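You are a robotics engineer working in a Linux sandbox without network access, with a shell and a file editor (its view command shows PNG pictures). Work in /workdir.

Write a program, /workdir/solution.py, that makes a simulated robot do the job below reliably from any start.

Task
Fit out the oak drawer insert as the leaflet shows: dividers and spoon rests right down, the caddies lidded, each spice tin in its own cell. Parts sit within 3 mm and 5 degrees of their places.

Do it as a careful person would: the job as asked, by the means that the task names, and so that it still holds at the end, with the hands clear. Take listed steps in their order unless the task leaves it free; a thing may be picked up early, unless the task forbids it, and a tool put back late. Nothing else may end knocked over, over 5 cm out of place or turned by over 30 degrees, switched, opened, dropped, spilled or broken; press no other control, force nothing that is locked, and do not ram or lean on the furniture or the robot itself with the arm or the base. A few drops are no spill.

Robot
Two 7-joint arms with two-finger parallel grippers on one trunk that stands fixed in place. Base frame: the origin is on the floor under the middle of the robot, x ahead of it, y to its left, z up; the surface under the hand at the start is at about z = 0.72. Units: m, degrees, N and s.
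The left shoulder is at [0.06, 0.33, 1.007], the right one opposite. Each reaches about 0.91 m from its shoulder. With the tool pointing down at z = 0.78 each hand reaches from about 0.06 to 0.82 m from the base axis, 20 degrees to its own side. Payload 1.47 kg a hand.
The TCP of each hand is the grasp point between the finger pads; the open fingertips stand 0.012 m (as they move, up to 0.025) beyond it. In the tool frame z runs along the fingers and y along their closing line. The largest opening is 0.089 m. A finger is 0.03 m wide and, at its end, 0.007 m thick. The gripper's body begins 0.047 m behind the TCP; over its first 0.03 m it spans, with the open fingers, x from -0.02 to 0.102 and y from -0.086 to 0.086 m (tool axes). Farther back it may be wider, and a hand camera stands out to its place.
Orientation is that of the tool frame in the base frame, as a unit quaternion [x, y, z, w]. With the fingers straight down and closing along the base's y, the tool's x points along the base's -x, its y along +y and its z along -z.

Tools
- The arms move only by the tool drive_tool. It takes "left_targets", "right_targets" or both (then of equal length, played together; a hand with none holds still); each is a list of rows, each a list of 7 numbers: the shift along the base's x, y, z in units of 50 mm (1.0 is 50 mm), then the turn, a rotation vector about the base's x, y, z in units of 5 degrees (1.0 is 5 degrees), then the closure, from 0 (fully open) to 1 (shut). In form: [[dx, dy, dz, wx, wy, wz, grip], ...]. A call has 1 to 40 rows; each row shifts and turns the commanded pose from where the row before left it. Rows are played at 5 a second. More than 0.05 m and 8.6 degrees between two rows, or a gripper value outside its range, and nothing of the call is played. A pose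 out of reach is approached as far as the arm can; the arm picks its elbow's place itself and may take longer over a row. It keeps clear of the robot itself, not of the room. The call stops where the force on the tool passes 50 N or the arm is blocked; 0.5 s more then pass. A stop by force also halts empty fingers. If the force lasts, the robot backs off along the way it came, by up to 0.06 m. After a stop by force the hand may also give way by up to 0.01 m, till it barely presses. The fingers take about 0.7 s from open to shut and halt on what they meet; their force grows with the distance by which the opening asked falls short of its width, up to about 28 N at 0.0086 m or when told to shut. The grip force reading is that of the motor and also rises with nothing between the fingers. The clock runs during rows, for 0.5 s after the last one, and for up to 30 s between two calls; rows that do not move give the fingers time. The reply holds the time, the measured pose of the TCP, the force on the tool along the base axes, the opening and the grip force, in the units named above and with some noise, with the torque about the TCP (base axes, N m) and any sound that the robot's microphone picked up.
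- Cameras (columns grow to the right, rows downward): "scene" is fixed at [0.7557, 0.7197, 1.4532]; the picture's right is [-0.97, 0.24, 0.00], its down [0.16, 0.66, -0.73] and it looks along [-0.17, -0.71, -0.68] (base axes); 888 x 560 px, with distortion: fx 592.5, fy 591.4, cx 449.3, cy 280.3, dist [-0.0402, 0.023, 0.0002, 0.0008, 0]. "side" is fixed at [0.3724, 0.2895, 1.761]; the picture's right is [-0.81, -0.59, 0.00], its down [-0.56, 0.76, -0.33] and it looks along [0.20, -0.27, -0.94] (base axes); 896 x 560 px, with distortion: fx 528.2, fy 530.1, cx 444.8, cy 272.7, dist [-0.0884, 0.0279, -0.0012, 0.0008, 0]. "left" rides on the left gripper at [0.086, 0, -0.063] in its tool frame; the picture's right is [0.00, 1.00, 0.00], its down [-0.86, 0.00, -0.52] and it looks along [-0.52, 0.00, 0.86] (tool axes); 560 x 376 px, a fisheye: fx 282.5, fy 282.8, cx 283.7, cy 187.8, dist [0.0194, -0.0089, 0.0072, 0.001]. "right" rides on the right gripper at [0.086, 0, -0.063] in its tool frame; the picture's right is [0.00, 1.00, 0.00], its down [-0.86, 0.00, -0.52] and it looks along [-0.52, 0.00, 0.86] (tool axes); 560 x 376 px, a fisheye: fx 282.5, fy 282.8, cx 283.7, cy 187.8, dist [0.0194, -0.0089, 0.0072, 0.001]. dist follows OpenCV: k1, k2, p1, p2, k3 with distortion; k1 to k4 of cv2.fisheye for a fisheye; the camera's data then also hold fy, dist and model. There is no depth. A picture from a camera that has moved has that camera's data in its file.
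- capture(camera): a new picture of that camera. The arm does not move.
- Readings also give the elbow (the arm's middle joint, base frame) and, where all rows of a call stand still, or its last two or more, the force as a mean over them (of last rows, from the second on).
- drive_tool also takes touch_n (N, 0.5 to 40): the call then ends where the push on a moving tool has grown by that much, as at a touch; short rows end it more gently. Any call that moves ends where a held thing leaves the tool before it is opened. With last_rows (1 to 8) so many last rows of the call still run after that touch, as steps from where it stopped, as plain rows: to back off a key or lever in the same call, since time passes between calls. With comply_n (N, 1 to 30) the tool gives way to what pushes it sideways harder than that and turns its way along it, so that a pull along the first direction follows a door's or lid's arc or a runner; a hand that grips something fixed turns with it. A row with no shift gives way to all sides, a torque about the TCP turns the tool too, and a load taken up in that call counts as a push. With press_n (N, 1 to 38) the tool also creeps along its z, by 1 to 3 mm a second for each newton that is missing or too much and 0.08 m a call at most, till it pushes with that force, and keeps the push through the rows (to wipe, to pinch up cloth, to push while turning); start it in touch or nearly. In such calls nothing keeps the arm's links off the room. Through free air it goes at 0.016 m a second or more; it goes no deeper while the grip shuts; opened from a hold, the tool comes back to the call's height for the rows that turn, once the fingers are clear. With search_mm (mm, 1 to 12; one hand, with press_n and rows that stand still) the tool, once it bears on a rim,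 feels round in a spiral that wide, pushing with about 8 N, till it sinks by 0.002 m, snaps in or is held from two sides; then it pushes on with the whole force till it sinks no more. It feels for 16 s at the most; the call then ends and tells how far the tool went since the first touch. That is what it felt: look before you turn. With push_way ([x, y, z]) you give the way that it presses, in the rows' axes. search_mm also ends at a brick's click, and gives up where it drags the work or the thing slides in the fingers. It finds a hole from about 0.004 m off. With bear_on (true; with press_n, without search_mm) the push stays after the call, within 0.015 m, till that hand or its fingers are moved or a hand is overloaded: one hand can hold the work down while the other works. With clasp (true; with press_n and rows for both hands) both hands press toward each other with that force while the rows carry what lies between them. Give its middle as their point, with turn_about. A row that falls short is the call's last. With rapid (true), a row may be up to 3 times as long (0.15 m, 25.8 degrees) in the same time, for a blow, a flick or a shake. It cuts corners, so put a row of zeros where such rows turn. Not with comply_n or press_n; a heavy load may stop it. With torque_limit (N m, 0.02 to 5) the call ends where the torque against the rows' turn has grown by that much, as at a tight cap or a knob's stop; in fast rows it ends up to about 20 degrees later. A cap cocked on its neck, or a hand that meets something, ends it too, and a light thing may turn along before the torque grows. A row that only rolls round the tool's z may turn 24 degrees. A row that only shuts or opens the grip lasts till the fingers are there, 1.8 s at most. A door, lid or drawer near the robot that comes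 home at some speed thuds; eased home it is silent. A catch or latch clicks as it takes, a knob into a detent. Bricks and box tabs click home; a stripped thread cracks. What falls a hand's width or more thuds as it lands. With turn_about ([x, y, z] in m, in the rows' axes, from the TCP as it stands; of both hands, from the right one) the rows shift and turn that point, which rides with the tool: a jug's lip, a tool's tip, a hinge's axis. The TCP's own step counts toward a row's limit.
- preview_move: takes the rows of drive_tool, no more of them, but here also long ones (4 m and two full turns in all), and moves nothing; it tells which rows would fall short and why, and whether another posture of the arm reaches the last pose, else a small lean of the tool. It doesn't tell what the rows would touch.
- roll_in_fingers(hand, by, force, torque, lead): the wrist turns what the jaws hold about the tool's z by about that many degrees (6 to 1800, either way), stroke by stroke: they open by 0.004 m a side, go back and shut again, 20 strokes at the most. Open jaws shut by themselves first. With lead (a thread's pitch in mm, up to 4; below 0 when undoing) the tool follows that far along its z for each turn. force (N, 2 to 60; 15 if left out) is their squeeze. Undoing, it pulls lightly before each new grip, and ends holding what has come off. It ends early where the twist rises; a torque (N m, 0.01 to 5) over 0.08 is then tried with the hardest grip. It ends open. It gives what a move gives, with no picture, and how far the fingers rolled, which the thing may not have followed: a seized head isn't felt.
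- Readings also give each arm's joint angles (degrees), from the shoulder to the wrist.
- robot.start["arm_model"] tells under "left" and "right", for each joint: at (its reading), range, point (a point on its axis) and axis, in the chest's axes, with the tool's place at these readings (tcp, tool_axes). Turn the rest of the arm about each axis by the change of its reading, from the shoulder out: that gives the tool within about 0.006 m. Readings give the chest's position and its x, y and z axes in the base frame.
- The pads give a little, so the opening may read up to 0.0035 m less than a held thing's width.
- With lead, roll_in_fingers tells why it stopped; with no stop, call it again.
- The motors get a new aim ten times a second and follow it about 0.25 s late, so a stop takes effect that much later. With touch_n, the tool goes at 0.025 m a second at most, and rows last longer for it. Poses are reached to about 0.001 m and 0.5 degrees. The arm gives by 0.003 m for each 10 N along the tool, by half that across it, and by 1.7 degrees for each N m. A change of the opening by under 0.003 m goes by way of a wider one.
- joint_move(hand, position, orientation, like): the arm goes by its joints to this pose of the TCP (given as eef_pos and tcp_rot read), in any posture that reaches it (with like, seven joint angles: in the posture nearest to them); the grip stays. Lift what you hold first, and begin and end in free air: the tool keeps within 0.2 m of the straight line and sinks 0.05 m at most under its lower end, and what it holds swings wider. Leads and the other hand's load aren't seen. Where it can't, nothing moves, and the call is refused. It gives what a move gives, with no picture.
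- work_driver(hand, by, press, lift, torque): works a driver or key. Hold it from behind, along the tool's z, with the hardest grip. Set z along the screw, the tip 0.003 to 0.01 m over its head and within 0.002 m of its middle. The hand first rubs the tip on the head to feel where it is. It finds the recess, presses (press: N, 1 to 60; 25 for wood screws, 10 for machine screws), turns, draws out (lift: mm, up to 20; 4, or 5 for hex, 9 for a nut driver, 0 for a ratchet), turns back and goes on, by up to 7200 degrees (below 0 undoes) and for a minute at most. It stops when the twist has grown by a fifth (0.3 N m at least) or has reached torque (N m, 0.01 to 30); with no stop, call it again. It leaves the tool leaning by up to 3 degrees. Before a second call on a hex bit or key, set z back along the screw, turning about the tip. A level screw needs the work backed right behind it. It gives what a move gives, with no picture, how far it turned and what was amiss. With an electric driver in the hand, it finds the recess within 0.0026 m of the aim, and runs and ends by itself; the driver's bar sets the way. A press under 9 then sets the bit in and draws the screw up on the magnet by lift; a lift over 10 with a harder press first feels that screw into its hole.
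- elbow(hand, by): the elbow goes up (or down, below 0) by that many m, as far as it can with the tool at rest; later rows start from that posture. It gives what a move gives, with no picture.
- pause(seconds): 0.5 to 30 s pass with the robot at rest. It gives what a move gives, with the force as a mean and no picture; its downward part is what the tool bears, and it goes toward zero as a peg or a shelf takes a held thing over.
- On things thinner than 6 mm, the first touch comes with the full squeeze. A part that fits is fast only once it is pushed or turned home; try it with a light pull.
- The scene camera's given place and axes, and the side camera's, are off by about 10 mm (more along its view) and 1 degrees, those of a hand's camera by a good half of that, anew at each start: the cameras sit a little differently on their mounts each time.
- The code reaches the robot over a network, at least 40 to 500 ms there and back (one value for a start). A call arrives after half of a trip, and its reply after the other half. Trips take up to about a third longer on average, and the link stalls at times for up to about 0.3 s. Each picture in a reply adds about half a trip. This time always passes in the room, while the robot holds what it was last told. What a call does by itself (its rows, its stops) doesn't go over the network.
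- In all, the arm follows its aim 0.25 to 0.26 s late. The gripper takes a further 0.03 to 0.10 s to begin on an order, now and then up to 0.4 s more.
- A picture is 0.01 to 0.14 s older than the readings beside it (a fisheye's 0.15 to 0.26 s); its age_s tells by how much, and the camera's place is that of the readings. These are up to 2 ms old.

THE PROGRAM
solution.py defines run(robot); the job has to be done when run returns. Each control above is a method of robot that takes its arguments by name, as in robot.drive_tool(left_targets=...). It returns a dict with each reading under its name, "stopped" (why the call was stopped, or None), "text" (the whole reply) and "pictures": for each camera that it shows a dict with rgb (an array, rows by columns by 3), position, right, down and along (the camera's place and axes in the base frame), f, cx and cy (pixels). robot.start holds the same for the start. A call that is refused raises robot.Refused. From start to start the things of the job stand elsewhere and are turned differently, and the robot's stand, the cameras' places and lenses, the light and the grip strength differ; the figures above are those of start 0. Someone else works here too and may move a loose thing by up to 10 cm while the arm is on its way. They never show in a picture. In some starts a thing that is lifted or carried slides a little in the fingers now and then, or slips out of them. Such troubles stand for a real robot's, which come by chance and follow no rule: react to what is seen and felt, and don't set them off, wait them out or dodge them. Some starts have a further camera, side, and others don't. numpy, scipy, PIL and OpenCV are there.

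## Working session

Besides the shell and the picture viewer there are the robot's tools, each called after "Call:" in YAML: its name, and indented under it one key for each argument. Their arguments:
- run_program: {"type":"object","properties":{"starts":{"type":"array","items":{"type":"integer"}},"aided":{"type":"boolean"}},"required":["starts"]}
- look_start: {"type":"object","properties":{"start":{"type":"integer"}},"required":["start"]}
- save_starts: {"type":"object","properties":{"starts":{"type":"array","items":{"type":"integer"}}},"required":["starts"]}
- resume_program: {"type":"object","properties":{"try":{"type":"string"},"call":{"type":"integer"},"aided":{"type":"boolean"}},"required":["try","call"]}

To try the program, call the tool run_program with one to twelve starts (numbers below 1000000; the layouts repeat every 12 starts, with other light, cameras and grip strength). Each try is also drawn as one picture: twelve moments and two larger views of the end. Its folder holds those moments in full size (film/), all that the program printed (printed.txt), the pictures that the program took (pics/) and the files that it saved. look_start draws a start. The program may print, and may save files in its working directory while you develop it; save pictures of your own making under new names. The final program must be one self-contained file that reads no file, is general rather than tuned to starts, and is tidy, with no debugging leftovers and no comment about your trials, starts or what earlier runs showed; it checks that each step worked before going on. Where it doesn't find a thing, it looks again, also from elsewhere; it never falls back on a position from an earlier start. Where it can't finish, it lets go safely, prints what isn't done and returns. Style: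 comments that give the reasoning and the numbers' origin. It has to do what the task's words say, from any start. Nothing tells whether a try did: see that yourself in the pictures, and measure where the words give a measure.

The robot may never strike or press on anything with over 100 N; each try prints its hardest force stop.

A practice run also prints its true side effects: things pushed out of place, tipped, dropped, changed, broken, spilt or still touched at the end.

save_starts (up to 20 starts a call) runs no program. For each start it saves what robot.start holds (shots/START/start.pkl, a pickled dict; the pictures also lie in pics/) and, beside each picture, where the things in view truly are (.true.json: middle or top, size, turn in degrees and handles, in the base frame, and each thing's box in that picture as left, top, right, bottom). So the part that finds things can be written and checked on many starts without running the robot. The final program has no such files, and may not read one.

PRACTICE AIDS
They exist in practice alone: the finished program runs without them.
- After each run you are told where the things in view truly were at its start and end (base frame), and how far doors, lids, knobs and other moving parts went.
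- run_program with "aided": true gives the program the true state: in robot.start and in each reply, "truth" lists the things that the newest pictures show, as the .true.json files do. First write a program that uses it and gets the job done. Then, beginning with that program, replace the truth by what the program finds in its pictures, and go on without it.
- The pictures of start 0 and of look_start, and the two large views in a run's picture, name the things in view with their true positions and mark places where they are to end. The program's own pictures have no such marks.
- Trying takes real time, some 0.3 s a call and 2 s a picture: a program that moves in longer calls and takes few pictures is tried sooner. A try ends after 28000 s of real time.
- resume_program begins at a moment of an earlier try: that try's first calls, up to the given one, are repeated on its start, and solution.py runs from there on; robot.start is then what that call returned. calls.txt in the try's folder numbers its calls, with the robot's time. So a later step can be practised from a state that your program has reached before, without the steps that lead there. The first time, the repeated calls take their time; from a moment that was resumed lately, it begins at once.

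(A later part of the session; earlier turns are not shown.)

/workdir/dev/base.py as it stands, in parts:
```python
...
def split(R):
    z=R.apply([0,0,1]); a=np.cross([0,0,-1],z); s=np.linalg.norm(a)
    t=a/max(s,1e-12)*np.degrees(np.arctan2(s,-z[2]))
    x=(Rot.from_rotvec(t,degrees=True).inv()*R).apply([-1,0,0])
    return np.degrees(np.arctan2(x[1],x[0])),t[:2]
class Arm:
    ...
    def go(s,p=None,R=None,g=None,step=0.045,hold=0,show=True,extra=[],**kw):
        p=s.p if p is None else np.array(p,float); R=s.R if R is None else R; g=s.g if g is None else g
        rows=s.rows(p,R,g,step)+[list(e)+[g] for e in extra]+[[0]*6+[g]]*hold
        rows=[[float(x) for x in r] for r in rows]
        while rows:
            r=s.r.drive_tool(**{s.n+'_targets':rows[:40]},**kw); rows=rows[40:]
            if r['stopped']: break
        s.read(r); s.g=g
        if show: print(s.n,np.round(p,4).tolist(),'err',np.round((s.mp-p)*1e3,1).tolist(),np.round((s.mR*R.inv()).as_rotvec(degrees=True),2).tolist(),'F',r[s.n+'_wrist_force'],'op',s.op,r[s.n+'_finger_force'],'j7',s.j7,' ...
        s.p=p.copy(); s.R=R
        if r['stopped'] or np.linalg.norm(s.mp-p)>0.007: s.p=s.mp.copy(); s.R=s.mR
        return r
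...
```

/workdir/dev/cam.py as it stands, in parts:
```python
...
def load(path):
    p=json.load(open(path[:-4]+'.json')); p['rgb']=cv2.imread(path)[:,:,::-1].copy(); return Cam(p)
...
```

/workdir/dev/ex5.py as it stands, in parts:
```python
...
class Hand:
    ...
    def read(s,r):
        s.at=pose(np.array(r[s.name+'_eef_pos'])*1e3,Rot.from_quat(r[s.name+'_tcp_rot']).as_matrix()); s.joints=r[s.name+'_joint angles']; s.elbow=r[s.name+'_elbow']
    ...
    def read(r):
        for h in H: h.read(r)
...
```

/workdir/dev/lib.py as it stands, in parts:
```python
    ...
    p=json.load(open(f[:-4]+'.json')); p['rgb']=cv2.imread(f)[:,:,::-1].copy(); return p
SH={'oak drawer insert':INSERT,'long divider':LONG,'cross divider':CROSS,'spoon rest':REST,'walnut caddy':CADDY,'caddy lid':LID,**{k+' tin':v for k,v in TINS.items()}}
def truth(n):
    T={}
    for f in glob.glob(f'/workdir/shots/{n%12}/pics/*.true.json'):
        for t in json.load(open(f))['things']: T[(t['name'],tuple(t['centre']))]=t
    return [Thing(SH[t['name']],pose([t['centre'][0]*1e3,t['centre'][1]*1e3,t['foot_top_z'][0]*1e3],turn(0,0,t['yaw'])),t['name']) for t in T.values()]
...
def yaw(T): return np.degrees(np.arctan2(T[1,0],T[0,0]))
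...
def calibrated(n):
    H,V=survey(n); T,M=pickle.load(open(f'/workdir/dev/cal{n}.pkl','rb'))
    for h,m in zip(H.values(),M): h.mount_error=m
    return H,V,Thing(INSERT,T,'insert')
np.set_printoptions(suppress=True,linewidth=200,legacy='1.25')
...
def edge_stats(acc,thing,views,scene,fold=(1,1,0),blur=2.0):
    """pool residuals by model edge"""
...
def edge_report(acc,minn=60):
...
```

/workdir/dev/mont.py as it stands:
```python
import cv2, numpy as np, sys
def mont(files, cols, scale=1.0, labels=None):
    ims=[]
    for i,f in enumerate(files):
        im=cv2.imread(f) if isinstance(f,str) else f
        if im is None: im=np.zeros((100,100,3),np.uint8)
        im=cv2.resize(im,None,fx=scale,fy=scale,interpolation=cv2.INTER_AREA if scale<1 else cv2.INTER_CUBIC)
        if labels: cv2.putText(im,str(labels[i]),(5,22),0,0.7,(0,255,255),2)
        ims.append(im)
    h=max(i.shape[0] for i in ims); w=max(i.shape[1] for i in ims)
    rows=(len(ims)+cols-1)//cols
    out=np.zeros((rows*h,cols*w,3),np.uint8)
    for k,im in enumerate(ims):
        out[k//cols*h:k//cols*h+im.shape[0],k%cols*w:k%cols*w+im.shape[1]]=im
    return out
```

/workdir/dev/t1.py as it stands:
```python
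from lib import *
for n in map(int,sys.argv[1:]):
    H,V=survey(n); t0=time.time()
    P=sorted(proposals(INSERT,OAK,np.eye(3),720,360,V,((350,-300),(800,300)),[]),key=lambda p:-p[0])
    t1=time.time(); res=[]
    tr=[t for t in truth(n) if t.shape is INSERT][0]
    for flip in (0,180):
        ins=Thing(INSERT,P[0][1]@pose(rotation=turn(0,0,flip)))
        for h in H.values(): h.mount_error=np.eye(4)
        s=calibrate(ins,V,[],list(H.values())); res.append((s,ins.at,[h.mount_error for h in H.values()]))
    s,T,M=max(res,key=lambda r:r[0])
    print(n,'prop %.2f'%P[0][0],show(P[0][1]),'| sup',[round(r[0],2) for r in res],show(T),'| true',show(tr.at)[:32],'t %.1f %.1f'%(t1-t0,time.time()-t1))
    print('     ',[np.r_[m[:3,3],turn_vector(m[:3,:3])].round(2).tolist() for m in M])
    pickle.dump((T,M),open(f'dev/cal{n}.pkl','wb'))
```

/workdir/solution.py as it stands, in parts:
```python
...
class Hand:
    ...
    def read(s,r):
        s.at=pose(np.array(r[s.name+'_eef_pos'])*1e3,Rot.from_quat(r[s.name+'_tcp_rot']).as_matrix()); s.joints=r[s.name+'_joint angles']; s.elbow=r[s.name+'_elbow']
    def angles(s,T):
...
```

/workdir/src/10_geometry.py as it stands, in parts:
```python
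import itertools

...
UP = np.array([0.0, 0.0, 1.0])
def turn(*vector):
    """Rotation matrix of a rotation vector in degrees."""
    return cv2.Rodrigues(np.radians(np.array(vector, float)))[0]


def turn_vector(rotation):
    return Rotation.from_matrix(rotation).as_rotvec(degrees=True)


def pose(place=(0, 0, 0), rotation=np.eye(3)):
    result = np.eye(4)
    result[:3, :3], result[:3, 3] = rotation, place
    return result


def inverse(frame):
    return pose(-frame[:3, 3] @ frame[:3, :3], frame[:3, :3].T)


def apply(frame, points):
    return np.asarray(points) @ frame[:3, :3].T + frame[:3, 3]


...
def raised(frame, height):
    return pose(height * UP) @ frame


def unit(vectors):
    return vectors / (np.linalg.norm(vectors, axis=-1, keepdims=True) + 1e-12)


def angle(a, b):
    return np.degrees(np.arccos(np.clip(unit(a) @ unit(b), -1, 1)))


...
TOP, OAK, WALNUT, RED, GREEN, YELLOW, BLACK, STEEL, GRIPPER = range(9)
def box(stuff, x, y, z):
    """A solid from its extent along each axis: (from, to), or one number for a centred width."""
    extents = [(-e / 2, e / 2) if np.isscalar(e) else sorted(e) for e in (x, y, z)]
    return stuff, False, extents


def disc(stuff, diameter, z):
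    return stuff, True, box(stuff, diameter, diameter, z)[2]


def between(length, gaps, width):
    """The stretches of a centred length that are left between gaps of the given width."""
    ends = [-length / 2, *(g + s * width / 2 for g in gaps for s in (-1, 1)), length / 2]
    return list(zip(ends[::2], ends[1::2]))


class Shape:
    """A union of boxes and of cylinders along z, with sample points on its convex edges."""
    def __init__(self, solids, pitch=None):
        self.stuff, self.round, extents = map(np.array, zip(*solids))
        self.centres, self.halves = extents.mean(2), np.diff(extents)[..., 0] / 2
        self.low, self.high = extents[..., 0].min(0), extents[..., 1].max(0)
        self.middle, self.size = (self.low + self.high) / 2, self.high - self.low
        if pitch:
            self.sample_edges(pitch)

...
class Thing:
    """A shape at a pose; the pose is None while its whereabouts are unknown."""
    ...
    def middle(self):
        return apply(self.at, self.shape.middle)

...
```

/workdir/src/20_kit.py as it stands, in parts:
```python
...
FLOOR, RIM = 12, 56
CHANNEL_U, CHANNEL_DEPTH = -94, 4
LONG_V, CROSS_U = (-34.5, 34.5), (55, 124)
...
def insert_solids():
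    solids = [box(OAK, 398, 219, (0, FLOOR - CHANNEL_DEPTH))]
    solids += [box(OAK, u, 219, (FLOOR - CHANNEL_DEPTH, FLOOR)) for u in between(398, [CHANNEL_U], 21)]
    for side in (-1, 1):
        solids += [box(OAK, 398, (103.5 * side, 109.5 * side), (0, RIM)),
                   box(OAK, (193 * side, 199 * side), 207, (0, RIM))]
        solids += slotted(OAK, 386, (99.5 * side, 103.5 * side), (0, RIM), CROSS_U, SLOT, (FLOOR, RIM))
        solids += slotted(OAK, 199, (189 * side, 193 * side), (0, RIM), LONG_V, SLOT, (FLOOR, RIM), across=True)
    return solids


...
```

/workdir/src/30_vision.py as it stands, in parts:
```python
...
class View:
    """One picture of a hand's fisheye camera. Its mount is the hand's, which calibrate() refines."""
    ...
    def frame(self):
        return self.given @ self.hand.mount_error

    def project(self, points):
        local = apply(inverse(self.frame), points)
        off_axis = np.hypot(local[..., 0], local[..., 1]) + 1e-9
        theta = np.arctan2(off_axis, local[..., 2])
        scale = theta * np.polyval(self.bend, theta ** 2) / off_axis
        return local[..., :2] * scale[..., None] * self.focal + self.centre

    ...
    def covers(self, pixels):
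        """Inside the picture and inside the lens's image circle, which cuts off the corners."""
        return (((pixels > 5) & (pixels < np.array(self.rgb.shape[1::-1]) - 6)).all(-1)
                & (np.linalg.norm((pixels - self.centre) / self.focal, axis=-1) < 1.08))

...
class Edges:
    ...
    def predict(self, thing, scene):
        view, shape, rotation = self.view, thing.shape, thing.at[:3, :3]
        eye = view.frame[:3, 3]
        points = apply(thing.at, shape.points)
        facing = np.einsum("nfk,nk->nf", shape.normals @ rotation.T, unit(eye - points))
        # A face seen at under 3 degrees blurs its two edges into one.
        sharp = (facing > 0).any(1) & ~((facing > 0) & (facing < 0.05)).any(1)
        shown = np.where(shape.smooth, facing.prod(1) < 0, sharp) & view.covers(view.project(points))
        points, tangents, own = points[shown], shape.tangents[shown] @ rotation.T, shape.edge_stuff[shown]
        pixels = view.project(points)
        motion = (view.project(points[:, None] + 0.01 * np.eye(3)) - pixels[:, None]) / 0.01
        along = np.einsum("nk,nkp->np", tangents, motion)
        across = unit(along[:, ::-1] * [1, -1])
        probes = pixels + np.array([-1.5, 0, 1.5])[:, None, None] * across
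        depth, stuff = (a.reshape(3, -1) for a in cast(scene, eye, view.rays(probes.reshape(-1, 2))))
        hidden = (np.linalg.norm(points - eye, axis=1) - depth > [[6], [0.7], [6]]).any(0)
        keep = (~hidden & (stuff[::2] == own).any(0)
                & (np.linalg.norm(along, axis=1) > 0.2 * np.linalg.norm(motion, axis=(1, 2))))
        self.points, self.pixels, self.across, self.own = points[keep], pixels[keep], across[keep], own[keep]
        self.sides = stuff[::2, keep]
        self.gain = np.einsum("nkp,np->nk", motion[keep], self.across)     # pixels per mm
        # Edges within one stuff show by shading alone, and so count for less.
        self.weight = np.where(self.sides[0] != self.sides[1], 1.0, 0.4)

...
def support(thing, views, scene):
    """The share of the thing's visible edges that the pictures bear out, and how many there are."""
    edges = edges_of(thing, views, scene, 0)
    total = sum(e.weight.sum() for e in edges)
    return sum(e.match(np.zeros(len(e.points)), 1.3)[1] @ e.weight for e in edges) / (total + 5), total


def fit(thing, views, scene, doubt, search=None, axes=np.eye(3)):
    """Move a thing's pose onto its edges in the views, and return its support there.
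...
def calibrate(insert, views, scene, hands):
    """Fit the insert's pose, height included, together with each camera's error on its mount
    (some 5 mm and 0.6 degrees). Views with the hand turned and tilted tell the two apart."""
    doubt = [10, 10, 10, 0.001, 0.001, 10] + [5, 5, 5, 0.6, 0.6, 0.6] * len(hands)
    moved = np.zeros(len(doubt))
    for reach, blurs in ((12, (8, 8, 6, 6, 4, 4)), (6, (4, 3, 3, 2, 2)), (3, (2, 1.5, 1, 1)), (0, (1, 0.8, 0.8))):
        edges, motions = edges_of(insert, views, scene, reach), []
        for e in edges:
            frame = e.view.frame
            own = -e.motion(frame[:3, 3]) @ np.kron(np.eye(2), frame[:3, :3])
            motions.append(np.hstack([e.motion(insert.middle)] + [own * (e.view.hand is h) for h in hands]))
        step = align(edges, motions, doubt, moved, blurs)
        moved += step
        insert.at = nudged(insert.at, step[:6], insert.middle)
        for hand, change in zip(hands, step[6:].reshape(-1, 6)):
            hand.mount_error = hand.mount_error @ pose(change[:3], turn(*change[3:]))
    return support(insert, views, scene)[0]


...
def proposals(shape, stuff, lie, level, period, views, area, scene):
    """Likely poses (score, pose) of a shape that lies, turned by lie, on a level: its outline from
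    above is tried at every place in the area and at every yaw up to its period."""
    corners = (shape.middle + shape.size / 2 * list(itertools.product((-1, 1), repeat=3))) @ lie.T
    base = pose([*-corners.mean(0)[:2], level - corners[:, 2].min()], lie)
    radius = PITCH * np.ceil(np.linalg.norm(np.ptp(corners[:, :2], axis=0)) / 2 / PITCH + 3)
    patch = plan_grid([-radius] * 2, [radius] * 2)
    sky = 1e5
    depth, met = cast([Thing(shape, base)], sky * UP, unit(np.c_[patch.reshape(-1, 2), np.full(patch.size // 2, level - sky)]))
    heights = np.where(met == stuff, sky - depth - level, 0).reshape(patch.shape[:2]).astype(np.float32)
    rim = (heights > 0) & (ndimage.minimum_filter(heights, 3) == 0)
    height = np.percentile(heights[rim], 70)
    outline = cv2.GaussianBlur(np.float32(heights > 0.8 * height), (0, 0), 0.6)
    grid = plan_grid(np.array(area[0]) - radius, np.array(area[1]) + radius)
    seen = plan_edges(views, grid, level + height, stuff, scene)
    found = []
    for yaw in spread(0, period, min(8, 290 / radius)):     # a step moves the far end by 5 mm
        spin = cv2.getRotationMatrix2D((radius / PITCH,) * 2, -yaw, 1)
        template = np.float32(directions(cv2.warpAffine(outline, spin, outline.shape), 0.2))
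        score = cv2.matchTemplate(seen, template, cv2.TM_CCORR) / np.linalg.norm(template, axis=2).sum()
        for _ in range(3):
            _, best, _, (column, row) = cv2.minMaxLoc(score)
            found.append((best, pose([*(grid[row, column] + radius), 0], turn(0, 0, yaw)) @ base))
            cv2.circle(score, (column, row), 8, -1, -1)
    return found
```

```bash
cd /workdir && python3 - <<'EOF'
import re
s=open('src/20_kit.py').read()
s=s.replace("CHANNEL_U, CHANNEL_DEPTH = -94, 4","CHANNEL_U, CHANNEL_DEPTH = -94.3, 4").replace("[CHANNEL_U], 21)","[CHANNEL_U], 22)")
open('src/20_kit.py','w').write(s)
s=open('src/30_vision.py').read()
s=s.replace("[5, 5, 5, 0.6, 0.6, 0.6]","[5, 5, 10, 0.6, 0.6, 0.6]")
s=s.replace("""        shown = np.where(shape.smooth, facing.prod(1) < 0, sharp) & view.covers(view.project(points))
""","""        shown = np.where(shape.smooth, facing.prod(1) < 0, sharp) & view.covers(view.project(points))
        # A thing's foot is lost in its own shadow on the table.
        shown &= points[:, 2] > apply(thing.at, shape.points)[:, 2].min() + 0.5
""")
open('src/30_vision.py','w').write(s)
EOF
python3 dev/t1.py 0 1 2 3 4 5 6 7 8 9 10 11 | grep prop | cut -c1-170 | sed 's/prop.*| sup//'
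cat > dev/t4.py <<'EOF'
from lib import *
K=[('long divider',OAK,360,2),('cross divider',OAK,180,2),('walnut caddy',WALNUT,90,2),('spoon rest',WALNUT,180,3),('caddy lid',OAK,90,2),('paprika tin',RED,1,1),('thyme tin',GREEN,1,1),('curry tin',YELLOW,1,1),('pepper tin',BLACK,1,1)]
for n in map(int,sys.argv[1:]):
    H,V,ins=calibrated(n); scene=[ins]; tr=truth(n); t0=time.time(); txt=[]
    for name,stuff,per,cnt in K:
        P=sorted(proposals(SH[name],stuff,np.eye(3),725 if 'div' in name else 720,per,V,((250,-560),(850,500)),scene),key=lambda p:-p[0])
        keep=[]
        for s,T in P:
            if all(np.linalg.norm(T[:3,3]-U[:3,3])>14 or abs((yaw(T)-yaw(U)+per/2)%per-per/2)>25 for _,U in keep): keep.append((s,T))
            if len(keep)>=cnt*2+1: break
        res=[]
        for s,T in keep:
            t=Thing(SH[name],T,name); su=fit(t,V,scene,(5,5,2,0.01,0.01,5 if per>1 else 0.01)); res.append((su,s,t))
        res.sort(key=lambda r:-r[0]); o=[]
        for k,(su,s,t) in enumerate(res[:cnt+1]):
            c=min((x for x in tr if x.name==name),key=lambda x:np.linalg.norm(x.at[:3,3]-t.at[:3,3]))
            o.append('%.2f/%.2f(%s)'%(su,s,','.join('%.1f'%v for v in (*(t.at[:3,3]-c.at[:3,3]),(yaw(t.at)-yaw(c.at)+per/2)%per-per/2)) if k<cnt else '%.0f'%np.linalg.norm(c.at[:3,3]-t.at[:3,3])))
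        scene+=[r[2] for r in res[:cnt]]; txt.append(name[:6]+' '+' '.join(o))
    print(n,'%.0fs'%(time.time()-t0),' | '.join(txt))
    pickle.dump([(t.name,t.at) for t in scene[1:]],open(f'dev/parts{n}.pkl','wb'))
EOF
python3 dev/t4.py 0 2 4 6 8 10 > /tmp/a & python3 dev/t4.py 1 3 5 7 9 11 >/tmp/b; wait; cat /tmp/a /tmp/b
```

```text
0  [0.74, 0.63] 570.94 -0.72 720.20 yaw -103.99 tilt 0.0 | true 571.00 -1.00 720.00 yaw -104.00  t 3.5 1.5
1  [0.72, 0.61] 564.59 15.58 719.69 yaw -96.51 tilt 0.0 | true 565.00 16.00 720.00 yaw -97.00 t t 3.4 1.6
2  [0.74, 0.63] 551.22 9.21 719.38 yaw -99.63 tilt 0.0 | true 551.00 10.00 720.00 yaw -100.00  t 3.5 1.3
3  [0.71, 0.59] 576.33 -2.93 720.26 yaw -85.35 tilt 0.0 | true 577.00 -3.00 720.00 yaw -85.00 t t 3.1 1.5
4  [0.85, 0.72] 554.68 -5.05 719.96 yaw -104.38 tilt 0.0 | true 555.00 -5.00 720.00 yaw -104.00  t 3.7 1.7
5  [0.82, 0.7] 547.97 2.17 719.88 yaw -97.40 tilt 0.0 | true 548.00 3.00 720.00 yaw -97.00 ti t 3.6 1.6
6  [0.72, 0.6] 591.12 12.21 720.70 yaw -83.22 tilt 0.0 | true 591.00 12.00 720.00 yaw -83.00 t t 3.6 1.6
7  [0.75, 0.63] 580.83 4.53 719.57 yaw -98.04 tilt 0.0 | true 581.00 5.00 720.00 yaw -98.00 ti t 3.7 1.6
8  [0.78, 0.66] 599.24 -9.68 720.01 yaw -95.25 tilt 0.0 | true 600.00 -10.00 720.00 yaw -95.00  t 3.6 1.4
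9  [0.76, 0.65] 549.12 -22.14 719.82 yaw -93.49 tilt 0.0 | true 549.00 -22.00 720.00 yaw -94.00  t 3.4 1.6
10  [0.83, 0.72] 546.87 -16.94 720.59 yaw -93.78 tilt 0.0 | true 546.00 -17.00 720.00 yaw -94.00  t 3.5 1.6
11  [0.8, 0.68] 570.81 -0.59 720.72 yaw -80.80 tilt 0.0 | true 571.00 -1.00 720.00 yaw -81.00 t t 3.6 1.6
0 14s long d 0.65/0.43(0.1,0.8,0.0,-0.0) 0.55/0.50(0.1,0.9,0.2,-0.0) 0.49/0.42(1) | cross  0.61/0.51(135.1,-165.7,0.2,-89.9) 0.58/0.51(135.1,-202.9,0.2,-90.0) 0.54/0.62(1) | walnut 0.79/0.50(0.3,0.7,-0.0,0.4) 0.68/0.47(-0.3,0.3,0.2,-0.5) 0.29/0.24(15) | spoon  0.74/0.28(0.4,0.6,-0.2,0.4) 0.42/0.19(17.4,2.7,-0.2,0.6) 0.34/0.19(-16.3,-1.7,0.7,1.0) 0.26/0.24(9) | caddy  0.69/0.48(-0.3,0.7,1.1,-0.4) 0.67/0.52(-0.2,0.8,1.2,-0.2) 0.22/0.22(435) | paprik 0.78/0.56(0.0,0.5,-0.7,-0.5) 0.19/0.13(14) | thyme  0.81/0.41(-0.5,0.7,-0.9,0.5) 0.16/0.08(15) | curry  0.73/0.55(0.1,0.6,-0.7,-0.5) 0.20/0.17(17) | pepper 0.88/0.44(-0.2,1.1,-1.1,-0.5) 0.03/0.27(181)
2 14s long d 0.76/0.49(0.4,0.2,-1.3,-0.0) 0.66/0.43(0.4,0.1,-1.3,180.0) 0.54/0.53(1) | cross  0.58/0.55(-0.3,0.2,-0.4,-0.0) 0.55/0.61(-0.3,0.3,-0.5,-0.0) 0.53/0.54(214) | walnut 0.69/0.49(0.4,-1.0,-0.7,-0.1) 0.63/0.52(0.2,-0.3,-0.9,0.0) 0.27/0.23(14) | spoon  0.76/0.23(0.1,-0.4,-1.4,-0.4) 0.66/0.28(0.5,-0.1,-2.3,-0.7) 0.46/0.21(-0.8,0.1,-2.3,-0.1) 0.35/0.19(18) | caddy  0.61/0.46(0.3,-0.8,-0.1,-0.4) 0.50/0.52(-0.1,-0.1,0.5,-0.2) 0.26/0.23(438) | paprik 0.66/0.54(0.1,-0.3,-1.3,-0.5) 0.17/0.13(13) | thyme  0.78/0.36(-0.2,-0.4,-1.7,0.5) 0.14/0.05(12) | curry  0.66/0.54(-0.6,-0.6,-1.5,0.5) 0.16/0.19(13) | pepper 0.77/0.43(-0.3,-0.9,-2.0,-0.5) 0.04/0.26(171)
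4 15s long d 0.81/0.49(0.1,0.2,0.4,-0.1) 0.71/0.43(0.1,0.2,0.4,179.9) 0.57/0.53(1) | cross  0.61/0.56(0.3,0.5,0.4,-0.0) 0.61/0.56(0.3,0.6,0.4,-0.0) 0.52/0.54(214) | walnut 0.80/0.53(-0.2,-0.4,0.0,0.5) 0.73/0.48(-0.5,-0.4,-0.3,-0.3) 0.32/0.18(13) | spoon  0.80/0.32(1.1,-0.1,-0.4,0.5) 0.79/0.29(0.6,0.1,-0.7,-0.7) 0.72/0.28(0.6,0.1,-1.0,0.4) 0.44/0.23(18) | caddy  0.72/0.52(0.5,0.3,1.1,-0.2) 0.71/0.54(0.3,-0.3,1.0,-0.6) 0.30/0.18(17) | paprik 0.83/0.58(-0.0,0.1,-0.9,-0.5) 0.18/0.12(13) | thyme  0.81/0.34(-0.6,0.1,-1.5,-0.5) 0.17/0.06(11) | curry  0.79/0.57(-0.7,0.4,-1.0,-0.5) 0.25/0.19(16) | pepper 0.83/0.44(0.0,0.4,-1.5,0.5) 0.04/0.32(116)
6 14s long d 0.71/0.49(-0.0,-0.2,0.4,-0.1) 0.54/0.57(0.0,0.1,0.6,-0.1) 0.48/0.49(1) | cross  0.58/0.58(135.1,-203.7,0.6,90.0) 0.57/0.56(135.1,-182.9,0.7,90.0) 0.55/0.67(1) | walnut 0.72/0.50(-0.7,-0.2,0.6,0.2) 0.69/0.49(-0.5,-0.4,-0.1,-0.1) 0.31/0.21(13) | spoon  0.76/0.28(0.2,0.0,-0.4,-0.6) 0.57/0.26(0.3,0.2,-0.9,-0.3) 0.38/0.20(-0.3,-0.5,-0.4,-0.0) 0.31/0.21(18) | caddy  0.63/0.53(0.4,-0.2,1.3,-0.4) 0.61/0.49(-0.2,-0.5,1.2,-0.1) 0.34/0.16(12) | paprik 0.67/0.54(-0.8,0.0,-0.6,-0.5) 0.16/0.12(15) | thyme  0.76/0.35(-0.0,-0.4,-1.1,-0.5) 0.10/0.05(21) | curry  0.67/0.52(-0.0,-0.1,-0.8,-0.5) 0.10/0.15(16) | pepper 0.82/0.44(-0.7,-0.3,-1.1,0.5) 0.04/0.32(99)
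8 14s long d 0.71/0.50(-0.5,0.2,-0.2,-0.1) 0.56/0.57(-0.4,0.3,-0.0,-0.1) 0.49/0.48(0) | cross  0.66/0.61(134.6,-166.2,0.1,90.0) 0.63/0.59(-0.3,0.1,0.3,-0.0) 0.62/0.61(244) | walnut 0.78/0.45(-1.4,0.1,-0.2,0.5) 0.77/0.55(-0.6,0.4,-0.1,0.1) 0.32/0.16(14) | spoon  0.69/0.25(-0.2,-0.3,-0.8,0.1) 0.64/0.27(-0.4,-0.3,-0.7,-0.1) 0.61/0.32(0.3,0.2,-1.0,0.4) 0.34/0.20(18) | caddy  0.72/0.51(-1.1,0.2,0.8,-0.4) 0.63/0.54(-0.8,-0.1,0.8,0.2) 0.28/0.18(18) | paprik 0.70/0.59(-1.0,0.3,-0.8,0.5) 0.13/0.08(16) | thyme  0.75/0.38(-0.6,-0.2,-1.1,0.5) 0.18/0.08(16) | curry  0.77/0.59(-0.7,0.1,-0.7,-0.5) 0.17/0.14(17) | pepper 0.88/0.44(-1.1,-0.1,-0.8,0.5) 0.05/0.29(190)
10 13s long d 0.75/0.48(0.2,0.4,0.8,0.1) 0.65/0.41(0.2,0.4,0.8,-179.9) 0.56/0.49(1) | cross  0.69/0.56(-0.1,-0.3,0.4,0.1) 0.61/0.59(-0.1,-0.3,0.5,0.1) 0.49/0.53(214) | walnut 0.73/0.48(0.3,-0.6,1.3,-0.6) 0.65/0.52(0.7,-0.5,0.4,-0.4) 0.26/0.19(26) | spoon  0.78/0.25(-0.1,-0.3,-1.1,-0.4) 0.72/0.25(0.4,-0.7,-0.3,-0.1) 0.35/0.17(-13.8,10.2,-0.8,0.3) 0.34/0.17(18) | caddy  0.70/0.46(1.0,-0.5,2.3,-0.1) 0.63/0.50(0.3,0.1,2.4,0.4) 0.26/0.25(438) | paprik 0.77/0.57(0.1,-0.6,0.2,0.5) 0.12/0.12(14) | thyme  0.81/0.40(0.0,0.3,-0.2,0.5) 0.09/0.06(14) | curry  0.81/0.56(0.5,-0.0,0.2,-0.5) 0.12/0.17(13) | pepper 0.89/0.40(1.1,-0.2,0.0,-0.5) 0.07/0.28(111)
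1 15s long d 0.67/0.46(0.2,-0.0,-0.4,0.0) 0.52/0.50(0.3,-0.2,-0.5,0.0) 0.46/0.42(1) | cross  0.56/0.63(-0.2,-0.2,-0.4,0.1) 0.39/0.57(-18.4,-0.3,-0.4,0.1) 0.38/0.55(17) | walnut 0.72/0.49(0.1,-1.0,-0.4,-0.5) 0.70/0.50(0.1,-1.0,-0.1,-0.0) 0.28/0.21(47) | spoon  0.67/0.30(-0.4,-0.5,-1.6,0.5) 0.56/0.20(0.2,-0.7,-1.3,-0.1) 0.51/0.19(-0.3,-0.3,-1.6,0.0) 0.32/0.21(17) | caddy  0.67/0.53(-0.5,-1.1,1.2,0.4) 0.61/0.52(-0.1,-0.9,0.7,-0.4) 0.29/0.23(447) | paprik 0.66/0.56(0.4,-0.6,-0.7,0.5) 0.12/0.08(14) | thyme  0.72/0.33(0.2,-0.3,-1.0,-0.5) 0.09/0.06(22) | curry  0.67/0.56(0.3,-0.7,-0.9,-0.5) 0.23/0.20(13) | pepper 0.69/0.40(0.1,-0.8,-1.2,0.5) 0.04/0.31(85)
3 14s long d 0.60/0.43(-0.3,0.6,-0.1,-0.1) 0.48/0.48(-0.4,0.4,0.3,-0.1) 0.41/0.40(1) | cross  0.64/0.57(-0.1,0.6,0.6,-0.0) 0.56/0.58(-0.1,0.6,0.6,-0.0) 0.46/0.52(13) | walnut 0.69/0.50(-1.2,0.6,0.1,-0.1) 0.64/0.47(-1.5,0.3,0.2,0.2) 0.26/0.18(16) | spoon  0.78/0.28(0.2,0.7,-0.9,0.5) 0.73/0.25(0.5,0.8,-0.7,-0.8) 0.67/0.23(0.7,1.0,-0.8,-0.1) 0.34/0.20(18) | caddy  0.59/0.53(-1.2,0.6,1.2,-0.0) 0.59/0.51(-0.8,0.9,1.2,-0.6) 0.33/0.25(406) | paprik 0.70/0.59(-1.3,0.6,-0.6,0.5) 0.19/0.15(14) | thyme  0.71/0.37(-1.4,1.1,-0.9,0.5) 0.16/0.09(11) | curry  0.71/0.61(-1.0,0.9,-0.7,0.5) 0.22/0.14(15) | pepper 0.80/0.45(-0.9,0.2,-1.0,0.5) 0.02/0.28(174)
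5 15s long d 0.71/0.48(0.0,-0.7,-0.0,-0.1) 0.63/0.42(0.0,-0.7,-0.0,179.9) 0.54/0.49(1) | cross  0.58/0.57(-0.0,-0.5,-0.2,-0.1) 0.39/0.54(-143.2,-234.9,-2.6,86.3) 0.39/0.54(296) | walnut 0.76/0.44(-0.3,-0.5,0.1,-0.1) 0.74/0.49(-0.3,-0.6,0.1,-0.4) 0.23/0.14(16) | spoon  0.83/0.31(0.4,-0.8,-1.3,-0.0) 0.79/0.26(0.4,-0.5,-1.3,0.2) 0.75/0.25(0.0,-0.4,-1.3,-0.0) 0.44/0.23(18) | caddy  0.70/0.51(-0.3,-0.4,1.0,-0.2) 0.68/0.53(-0.0,-0.6,1.1,0.1) 0.28/0.20(423) | paprik 0.82/0.56(-0.4,-1.1,-0.6,0.5) 0.18/0.12(12) | thyme  0.74/0.35(-0.3,-0.1,-0.8,-0.5) 0.18/0.05(13) | curry  0.77/0.59(-1.0,-0.6,-0.9,-0.5) 0.12/0.13(13) | pepper 0.85/0.38(-0.6,-0.8,-1.1,0.5) 0.02/0.30(228)
7 14s long d 0.61/0.48(-0.1,-0.1,-0.8,-0.0) 0.51/0.50(-0.1,-0.1,-0.4,-0.0) 0.33/0.43(255) | cross  0.67/0.54(-0.1,0.3,-0.2,-0.1) 0.60/0.55(134.9,-166.4,-0.3,90.0) 0.58/0.57(0) | walnut 0.67/0.45(-0.4,-1.3,-0.9,-0.1) 0.66/0.48(-1.1,-0.9,-0.5,0.3) 0.26/0.16(14) | spoon  0.78/0.27(-0.3,0.4,-1.5,0.1) 0.75/0.28(0.1,0.1,-1.0,0.4) 0.73/0.24(-0.1,0.6,-1.5,0.2) 0.42/0.20(18) | caddy  0.61/0.47(-0.6,-0.7,0.4,-0.5) 0.58/0.52(-0.3,-1.0,0.4,0.4) 0.32/0.18(9) | paprik 0.74/0.55(-1.0,-0.2,-1.2,-0.5) 0.18/0.13(13) | thyme  0.65/0.33(-0.7,0.0,-1.2,0.5) 0.27/0.06(5) | curry  0.66/0.62(-0.7,-1.0,-1.3,0.5) 0.14/0.10(13) | pepper 0.72/0.41(-1.0,-1.1,-1.2,-0.5) 0.36/0.24(870)
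9 14s long d 0.66/0.43(0.5,0.1,-0.6,0.1) 0.49/0.45(0.4,-0.0,-0.4,0.1) 0.42/0.39(1) | cross  0.60/0.57(-0.2,-0.4,-0.2,0.0) 0.36/0.52(16.1,-0.4,-0.2,0.0) 0.35/0.52(19) | walnut 0.69/0.48(0.2,-0.5,-0.4,0.4) 0.64/0.44(0.7,-1.0,0.0,-0.8) 0.23/0.18(13) | spoon  0.81/0.28(-0.7,-0.4,-1.7,-0.2) 0.80/0.30(-0.3,-0.2,-1.8,0.1) 0.74/0.26(-0.3,-0.5,-2.0,0.1) 0.44/0.20(19) | caddy  0.60/0.53(0.1,0.1,1.3,0.0) 0.57/0.48(0.8,-1.0,1.1,0.2) 0.31/0.13(1) | paprik 0.77/0.54(0.5,-0.9,-0.7,0.5) 0.19/0.11(12) | thyme  0.86/0.36(0.3,-0.5,-0.8,0.5) 0.07/0.05(16) | curry  0.81/0.48(0.2,-0.9,-0.6,-0.5) 0.13/0.15(14) | pepper 0.87/0.40(0.8,-0.4,-1.1,-0.5) 0.02/0.30(156)
11 13s long d 0.79/0.50(-0.4,0.3,0.8,-0.0) 0.59/0.56(-0.3,0.3,0.9,-0.1) 0.52/0.47(1) | cross  0.65/0.56(134.7,-166.7,0.9,90.0) 0.61/0.63(-0.2,0.0,0.8,-0.1) 0.59/0.56(244) | walnut 0.71/0.45(-0.5,0.3,0.7,-0.4) 0.71/0.44(-0.4,0.2,1.1,0.1) 0.32/0.22(16) | spoon  0.80/0.30(0.1,-0.1,-0.8,0.3) 0.78/0.26(0.4,-0.1,-0.2,0.2) 0.66/0.25(-0.1,-0.4,-0.3,-0.1) 0.32/0.21(17) | caddy  0.68/0.47(-0.2,0.0,1.9,0.4) 0.65/0.50(-0.5,0.3,2.3,0.0) 0.25/0.16(19) | paprik 0.76/0.53(-1.1,0.8,0.2,-0.5) 0.18/0.17(15) | thyme  0.79/0.37(-0.2,0.2,-0.1,0.5) 0.19/0.06(10) | curry  0.76/0.54(-0.3,0.6,0.1,-0.5) 0.11/0.20(16) | pepper 0.79/0.42(-0.4,0.5,-0.3,-0.5) 0.05/0.29(209)
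```

```bash
cd /workdir && cat > dev/t5.py <<'EOF'
from lib import *
acc=defaultdict(lambda:defaultdict(list))
for n in range(12):
    H,V,ins=calibrated(n); tr=[t for t in truth(n) if t.shape is not INSERT]; scene=[ins]+tr
    for t in tr:
        t.at[2,3]+=ins.at[2,3]-720
        if fit(t,V,scene,(5,5,0.01,0.01,0.01,2))>0.45: edge_stats(acc['tin' if 'tin' in t.name else t.name],t,V,scene,fold=(0,1,0) if 'long' in t.name else (1,1,0),blur=2.5)
for k in acc: print(k); edge_report(acc[k],250)
EOF
python3 dev/t5.py
```

```text
long divider
('x', 4.0, 22.0) 1319 shift [-0.25  0.22] mad 0.29
('x', 4.0, 44.0) 43498 shift [ 0.07 -0.02] mad 0.24
('y', -192.0, 44.0) 476 shift [-0.11  0.07] mad 0.32
('y', 119.5, 44.0) 482 shift [-0.83 -0.01] mad 0.52
('y', 128.5, 44.0) 478 shift [ 0.25 -1.15] mad 0.70
('y', 192.0, 44.0) 467 shift [0.33 0.08] mad 0.26
('y', 50.5, 44.0) 527 shift [-1.15 -0.03] mad 0.46
('y', 59.5, 44.0) 546 shift [ 0.44 -0.86] mad 0.45
('z', -192.0, 4.0) 2264 shift [-0.1  -0.11] mad 0.31
('z', 119.5, 4.0) 1213 shift [ 0.01 -0.21] mad 0.24
('z', 128.5, 4.0) 1225 shift [-0.08 -0.28] mad 0.30
('z', 192.0, 4.0) 2125 shift [ 0.22 -0.18] mad 0.23
('z', 50.5, 4.0) 1548 shift [ 0.04 -0.23] mad 0.26
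('z', 59.5, 4.0) 1511 shift [-0.09 -0.31] mad 0.26
cross divider
('x', 4.0, 22.0) 980 shift [-0.24  0.55] mad 0.23
('x', 4.0, 44.0) 39088 shift [0.08 0.1 ] mad 0.22
('y', 102.5, 44.0) 1258 shift [ 0.22 -0.07] mad 0.23
('z', 102.5, 4.0) 5176 shift [ 0.11 -0.2 ] mad 0.22
('z', 30.0, 4.0) 1741 shift [-0.   -0.08] mad 0.25
('z', 39.0, 4.0) 1611 shift [-0.02 -0.27] mad 0.41
spoon rest
('x', 10.0, 35.0) 2601 shift [-0.44 -0.56] mad 0.33
('x', 10.0, 50.0) 4950 shift [-0.23 -0.37] mad 0.37
('y', 14.2, 50.0) 2662 shift [-1.12  0.25] mad 0.44
('y', 21.8, 50.0) 2756 shift [1.12 0.3 ] mad 0.45
('y', 29.5, 50.0) 2738 shift [-0.14 -0.22] mad 0.24
('y', 3.8, 50.0) 2642 shift [1.15 0.28] mad 0.41
('z', 14.2, 10.0) 2849 shift [ 0.19 -0.39] mad 0.25
('z', 21.8, 10.0) 2834 shift [-0.15 -0.4 ] mad 0.26
('z', 29.5, 10.0) 9496 shift [-0.16 -0.33] mad 0.21
('z', 3.8, 10.0) 2869 shift [-0.15 -0.41] mad 0.25
tin
('rim', 28.0, 48.0) 8928 shift [-0.11  0.97] mad 0.25
('rim', 28.0, 62.0) 23527 shift [-0.24 -0.11] mad 0.39
('sil', 28.0) 631 shift [-0.06  0.  ] mad 0.34
walnut caddy
('x', 24.0, 58.0) 6088 shift [-0.09  0.2 ] mad 0.26
('x', 29.0, 58.0) 7029 shift [-0.12 -0.13] mad 0.29
('y', 24.0, 58.0) 6313 shift [-0.12  0.28] mad 0.27
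('y', 29.0, 58.0) 6978 shift [-0.12  0.08] mad 0.41
('z', 29.0, 29.0) 6662 shift [-0.22 -0.21] mad 0.25
caddy lid
('rim', 8.0, 27.0) 2421 shift [-0.27 -1.7 ] mad 0.35
('sil', 8.0) 471 shift [-0.13  0.  ] mad 0.34
('x', 29.0, 11.0) 7268 shift [0.02 0.51] mad 0.23
('x', 29.0, 6.0) 2484 shift [-0.18 -1.12] mad 0.72
('y', 29.0, 11.0) 7399 shift [0.07 1.  ] mad 0.29
('y', 29.0, 6.0) 2990 shift [-0.12  0.24] mad 0.72
('z', 29.0, 29.0) 555 shift [-0.43 -0.21] mad 0.55
```

```bash
cd /workdir && cat > src/20_kit.py <<'EOF'


# ================================================================ the kit
# Sizes are measured on the parts. Each part's origin is the middle of its foot, with z up.
# In the insert, u runs along its length toward the cells and v across it.

FLOOR, RIM = 12, 56                     # heights of the insert's floor and of its walls
CHANNEL_U, CHANNEL_DEPTH = -94.3, 4     # the channel in the floor that takes the spoon rests
LONG_V, CROSS_U = (-34.5, 34.5), (55, 124)      # grooves for the dividers
ROWS_V, CELLS_U = (-69, 0, 69), (89.5, 158.5)   # middles of the 61 mm cells between them
SLOT = 9                                # grooves and notches, for dividers 8 mm thick
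PLUG = 6                                # depth of a lid's plug


def comb(stuff, length, thickness, z, slots, width):
    """The boxes of a board along x that are left between slots."""
    return [box(stuff, x, thickness, z) for x in between(length, slots, width)]


def notched(stuff, length, thickness, back, root, tip, slots, width):
    """A board that is solid from height back to root and notched from there to tip. The notches'
    mouths are chamfered, which a step of 1.1 mm stands for."""
    mouth = tip - 1.1 * np.sign(tip - root)
    return ([box(stuff, length, thickness, (back, root))]
            + comb(stuff, length, thickness, (root, mouth), slots, width)
            + comb(stuff, length, thickness, (mouth, tip), slots, width + 2.2))


def insert_solids():
    """Floor, 6 mm walls, and a 4 mm lining whose gaps are the grooves."""
    solids = [box(OAK, 398, 219, (0, FLOOR - CHANNEL_DEPTH))]
    solids += comb(OAK, 398, 219, (FLOOR - CHANNEL_DEPTH, FLOOR), [CHANNEL_U], 22)
    for side in (-1, 1):
        solids += [box(OAK, 398, (103.5 * side, 109.5 * side), (0, RIM)),
                   box(OAK, (193 * side, 199 * side), 207, (0, RIM))]
        solids += comb(OAK, 386, (99.5 * side, 103.5 * side), (0, RIM), CROSS_U, SLOT)
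        solids += [box(OAK, (189 * side, 193 * side), v, (0, RIM)) for v in between(199, LONG_V, SLOT)]
    return solids


def fingertip(opening):
    """How far the tips stand beyond the TCP: the fingers ride on 55 mm cranks, so the
    12 mm given for the open hand grow to 25 mm as it shuts."""
    return np.sqrt(55 ** 2 - (opening / 2 - 9) ** 2) - 30


def finger_solids(opening, margin=0.0):
    """Both fingers in the tool frame: 30 mm wide, 7 mm thick at the end, thicker farther up."""
    tip, pad = fingertip(opening), opening / 2
    steps = ((7, -margin, 10), (13, 10 - margin, 40), (30, 40 - margin, 75))
    return [box(GRIPPER, 30 + 2 * margin, (side * pad, side * (pad + thick + margin)), (tip - a, tip - b))
            for side in (-1, 1) for thick, a, b in steps]


def skin(solid, pitch):
    """Points all over the faces of a box."""
    axes = [np.linspace(a, b, int(np.ceil((b - a) / pitch)) + 1) for a, b in solid[2]]
    points = np.array(list(itertools.product(*axes)))
    return points[((points == points.min(0)) | (points == points.max(0))).any(1)]


@functools.lru_cache(None)
def hand_points(opening):
    """The hand's surface in the tool frame: fingers, knuckles, body, its side box, the camera."""
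    bulk = [box(GRIPPER, 40, 104 + 0.76 * opening, (fingertip(opening) - 55, -70)),
            box(GRIPPER, 76, 100, (-47, -140)), box(GRIPPER, (-55, -30), 36, (-78, -118)),
            box(GRIPPER, (70, 105), 32, (-63, -97))]
    return np.vstack([skin(s, 4 if s[2][2][1] > -5 else 8) for s in finger_solids(opening)] + [skin(s, 14) for s in bulk])


Grip = collections.namedtuple("Grip", "tool width contact")


class Kind:
    """A kind of part. period: the turn about z after which it is the same again. lies: the ways
    it may lie, upright first, each with its period. pinches: where the pads may go, as
    (turn of the part's y onto the closing line, width, heights of the pads' middle)."""

    def __init__(self, name, shape, stuff, period, lies=(), pinches=()):
        self.name, self.shape, self.stuff, self.period, self.pinches = name, shape, stuff, period, pinches
        self.lies = [(np.eye(3), period)] + [(turn(*lie), repeat) for lie, repeat in lies]
        self.symmetries = [pose(rotation=turn(0, 0, yaw)) for yaw in range(0, 360, period)]

    def grip(self, closing, width, middle, swing):
        """Pads about a point of the part, the tool swung from upright about the closing line."""
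        rotation = turn(*closing) @ turn(0, 180 + swing, 0)
        tool = pose(middle + rotation[:, 2] * (8 - fingertip(width)), rotation)     # tips 8 mm past the point
        pad = apply(tool, skin(box(GRIPPER, 30, (width / 2 - 0.8,) * 2, (-10, fingertip(width))), 1.5))
        touching = pad[self.shape.distance(pad) < 0.5]
        return Grip(tool, width, np.ptp(touching, axis=0)[[0, 2]].min() if len(touching) else 0)

    @functools.cached_property
    def grips(self):
        """All grips with 6 mm of contact or more in which only the pads touch the part."""
        swings = (0, 8, 15, 22, 30, 45, 60, 90, 120, 135, 150, 180)
        grips = [self.grip(closing, width, z * UP, swing)
                 for closing, width, heights in self.pinches for z in heights
                 for swing in {s * sign for s in swings for sign in (-1, 1)} - {-180}]
        return [g for g in grips if g.contact >= 6
                and self.shape.distance(apply(g.tool, hand_points(g.width + 5))).min() > 1.2]


INSERT = Kind("insert", Shape(insert_solids(), 4), OAK, 360)
LONG = Kind("long divider", Shape(notched(OAK, 384, 8, 0, 22, 44, CROSS_U, SLOT), 3), OAK, 360)
CROSS = Kind("cross divider", Shape(notched(OAK, 205, 8, 44, 22, 0, LONG_V, SLOT), 2), OAK, 180,
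             pinches=[((0, 0, 0), 8, [30])])
REST = Kind("spoon rest", Shape(notched(WALNUT, 58.8, 19.5, 0, 35, 50, (-18, 0, 18), 7.2), 2), WALNUT, 180,
            pinches=[((0, 0, 0), 19.5, [28, 34])])
CADDY = Kind("caddy", Shape([box(WALNUT, 58, 58, (0, 5))]
                            + [box(WALNUT, 58, (24 * s, 29 * s), (5, 58)) for s in (-1, 1)]
                            + [box(WALNUT, (24 * s, 29 * s), 48, (5, 58)) for s in (-1, 1)], 2), WALNUT, 90,
             pinches=[((0, 0, 0), 58, [30, 42, 54, 56, 58])])
LID = Kind("lid", Shape([box(OAK, 47, 47, (0, PLUG)), box(OAK, 58, 58, (PLUG, 12)),
                         disc(WALNUT, 15.7, (12, 25.6))], 2), OAK, 90,
           pinches=[((0, 0, yaw), 16, [22, 24, 26, 27.5]) for yaw in (0, 45)])
TINS = {name: Kind(name + " tin", Shape([disc(colour, 55.7, (49, 62)), disc(STEEL, 55, (0, 49))], 2), colour, 15,
                   pinches=[((0, 0, 0), 56, [31, 44, 54, 57, 60.5])])
        for name, colour in (("pepper", BLACK), ("paprika", RED), ("thyme", GREEN), ("curry", YELLOW))}

# The leaflet, step by step: each part's place in the insert. Seen with the cells to the right,
# the caddies fill the far row, pepper and paprika the middle one, thyme and curry the near one.
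ACROSS = turn(0, 0, 90)
LEAFLET = ([(LONG, pose((0, v, FLOOR))) for v in LONG_V]
           + [(CROSS, pose((u, 0, FLOOR), ACROSS)) for u in CROSS_U[::-1]]
           + [(REST, pose((CHANNEL_U, v, FLOOR - CHANNEL_DEPTH), ACROSS)) for v in ROWS_V[::-1]]
           + [(CADDY, pose((u, ROWS_V[2], FLOOR))) for u in CELLS_U]
           + [(LID, pose((u, ROWS_V[2], FLOOR + 58 - PLUG))) for u in CELLS_U]
           + [(TINS[name], pose((CELLS_U[column], ROWS_V[row], FLOOR))) for name, column, row
              in (("pepper", 0, 1), ("paprika", 1, 1), ("thyme", 0, 0), ("curry", 1, 0))])
EOF
sed -i 's/^import itertools/import collections\nimport functools\nimport itertools/' src/10_geometry.py
cat > src/40_arms.py <<'EOF'


# ================================================================ the arms

WIDEST = 88.9
WRIST, REACH = 247, 712     # the last joint lies 247 mm behind the TCP and gets 725 mm from the shoulder
DOWNWARD = np.diag([1.0, -1.0, -1.0])


class Mishap(Exception):
    """A step didn't work; what it concerns has to be looked at again."""


def attitude(yaw, tilt_x=0.0, tilt_y=0.0):
    """The tool pointing down with its camera toward a bearing, then tilted about the base's x and y."""
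    return turn(tilt_x, tilt_y, 0) @ turn(0, 0, yaw) @ DOWNWARD


class Hand:
    def __init__(self, name, side):
        self.name, self.side = name, side
        self.shoulder = np.array([60, 330 * side, 1007.0])
        self.closure, self.parked = 0.0, False
        self.mount_error, self.white = np.eye(4), np.ones(3)

    def read(self, reply):
        def get(key):
            return np.array(reply[f"{self.name}_{key}"])
        self.at = pose(1000 * get("eef_pos"), Rotation.from_quat(get("tcp_rot")).as_matrix())
        self.opening, self.squeeze = 1000 * float(get("opening")), float(get("finger_force"))
        self.force, self.joints = get("wrist_force"), get("joint angles")

    def arm(self, tool):
        """From the shoulder to the wrist, were the tool at that pose."""
        return tool[:3, 3] - WRIST * tool[:3, 2] - self.shoulder

    def angles(self, tool):
        """Yaw and tilt as attitude() takes them, and how far the yaw is from the arm's own bearing.
        The last joint's stops lie where the camera points at the shoulder, so the yaw is unwrapped
        about that bearing: no turn between two such yaws runs into them."""
        axis = np.cross(-UP, tool[:3, 2])
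        tilt = unit(axis) * angle(-UP, tool[:3, 2])
        camera, arm = turn(*-tilt) @ tool[:3, 0], self.arm(tool)
        bearing = np.degrees(np.arctan2(arm[1], arm[0]))
        twist = (np.degrees(np.arctan2(camera[1], camera[0])) - bearing + 180) % 360 - 180
        return np.array([bearing + twist, *tilt[:2]]), twist

    def holds(self, width):
        # The pads give by up to 3.5 mm.
        return self.squeeze > 3 and -4.5 < self.opening - width < 3.5


class Arms:
    """Both arms behind a few plain moves. All moves start from the measured pose."""

    def __init__(self, robot):
        self.robot = robot
        self.hands = self.left, self.right = Hand("left", 1), Hand("right", -1)
        self.read(robot.start)

    def read(self, reply):
        for hand in self.hands:
            hand.read(reply)
        log_reply(reply)  #D
        return reply["stopped"]

    def play(self, rows, **options):
        """Play rows (mm and degrees) for one or both hands; returns why they were stopped, or None."""
        for first in range(0, max(map(len, rows.values())), 40):
            targets = {f"{hand.name}_targets": [[*map(float, row / np.repeat([50, 5], 3)), hand.closure]
                                                for row in own[first:first + 40]] for hand, own in rows.items()}
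            stopped = self.read(self.robot.drive_tool(**targets, **options))
            if stopped:
                return stopped
        return None

    def move(self, targets, step=45, **options):
        """Straight to a pose for each hand, in rows of at most step mm and 8 degrees."""
        swings = {hand: (hand.angles(hand.at)[0], hand.angles(tool)[0]) for hand, tool in targets.items()}
        count = int(np.ceil(max(1, *(np.linalg.norm(tool[:3, 3] - hand.at[:3, 3]) / step for hand, tool in targets.items()),
                                *(np.abs(b - a).sum() / 8 for a, b in swings.values()))))
        rows = {}
        for hand, tool in targets.items():
            hand.parked = False
            turns = [attitude(*a) for a in np.linspace(*swings[hand], count + 1)]
            rows[hand] = [np.r_[(tool[:3, 3] - hand.at[:3, 3]) / count, turn_vector(b @ a.T)]
                          for a, b in zip(turns, turns[1:])]
        return self.play(rows, **options)

    def errors(self, targets):
        return {hand: np.r_[tool[:3, 3] - hand.at[:3, 3], turn_vector(tool[:3, :3] @ hand.at[:3, :3].T)]
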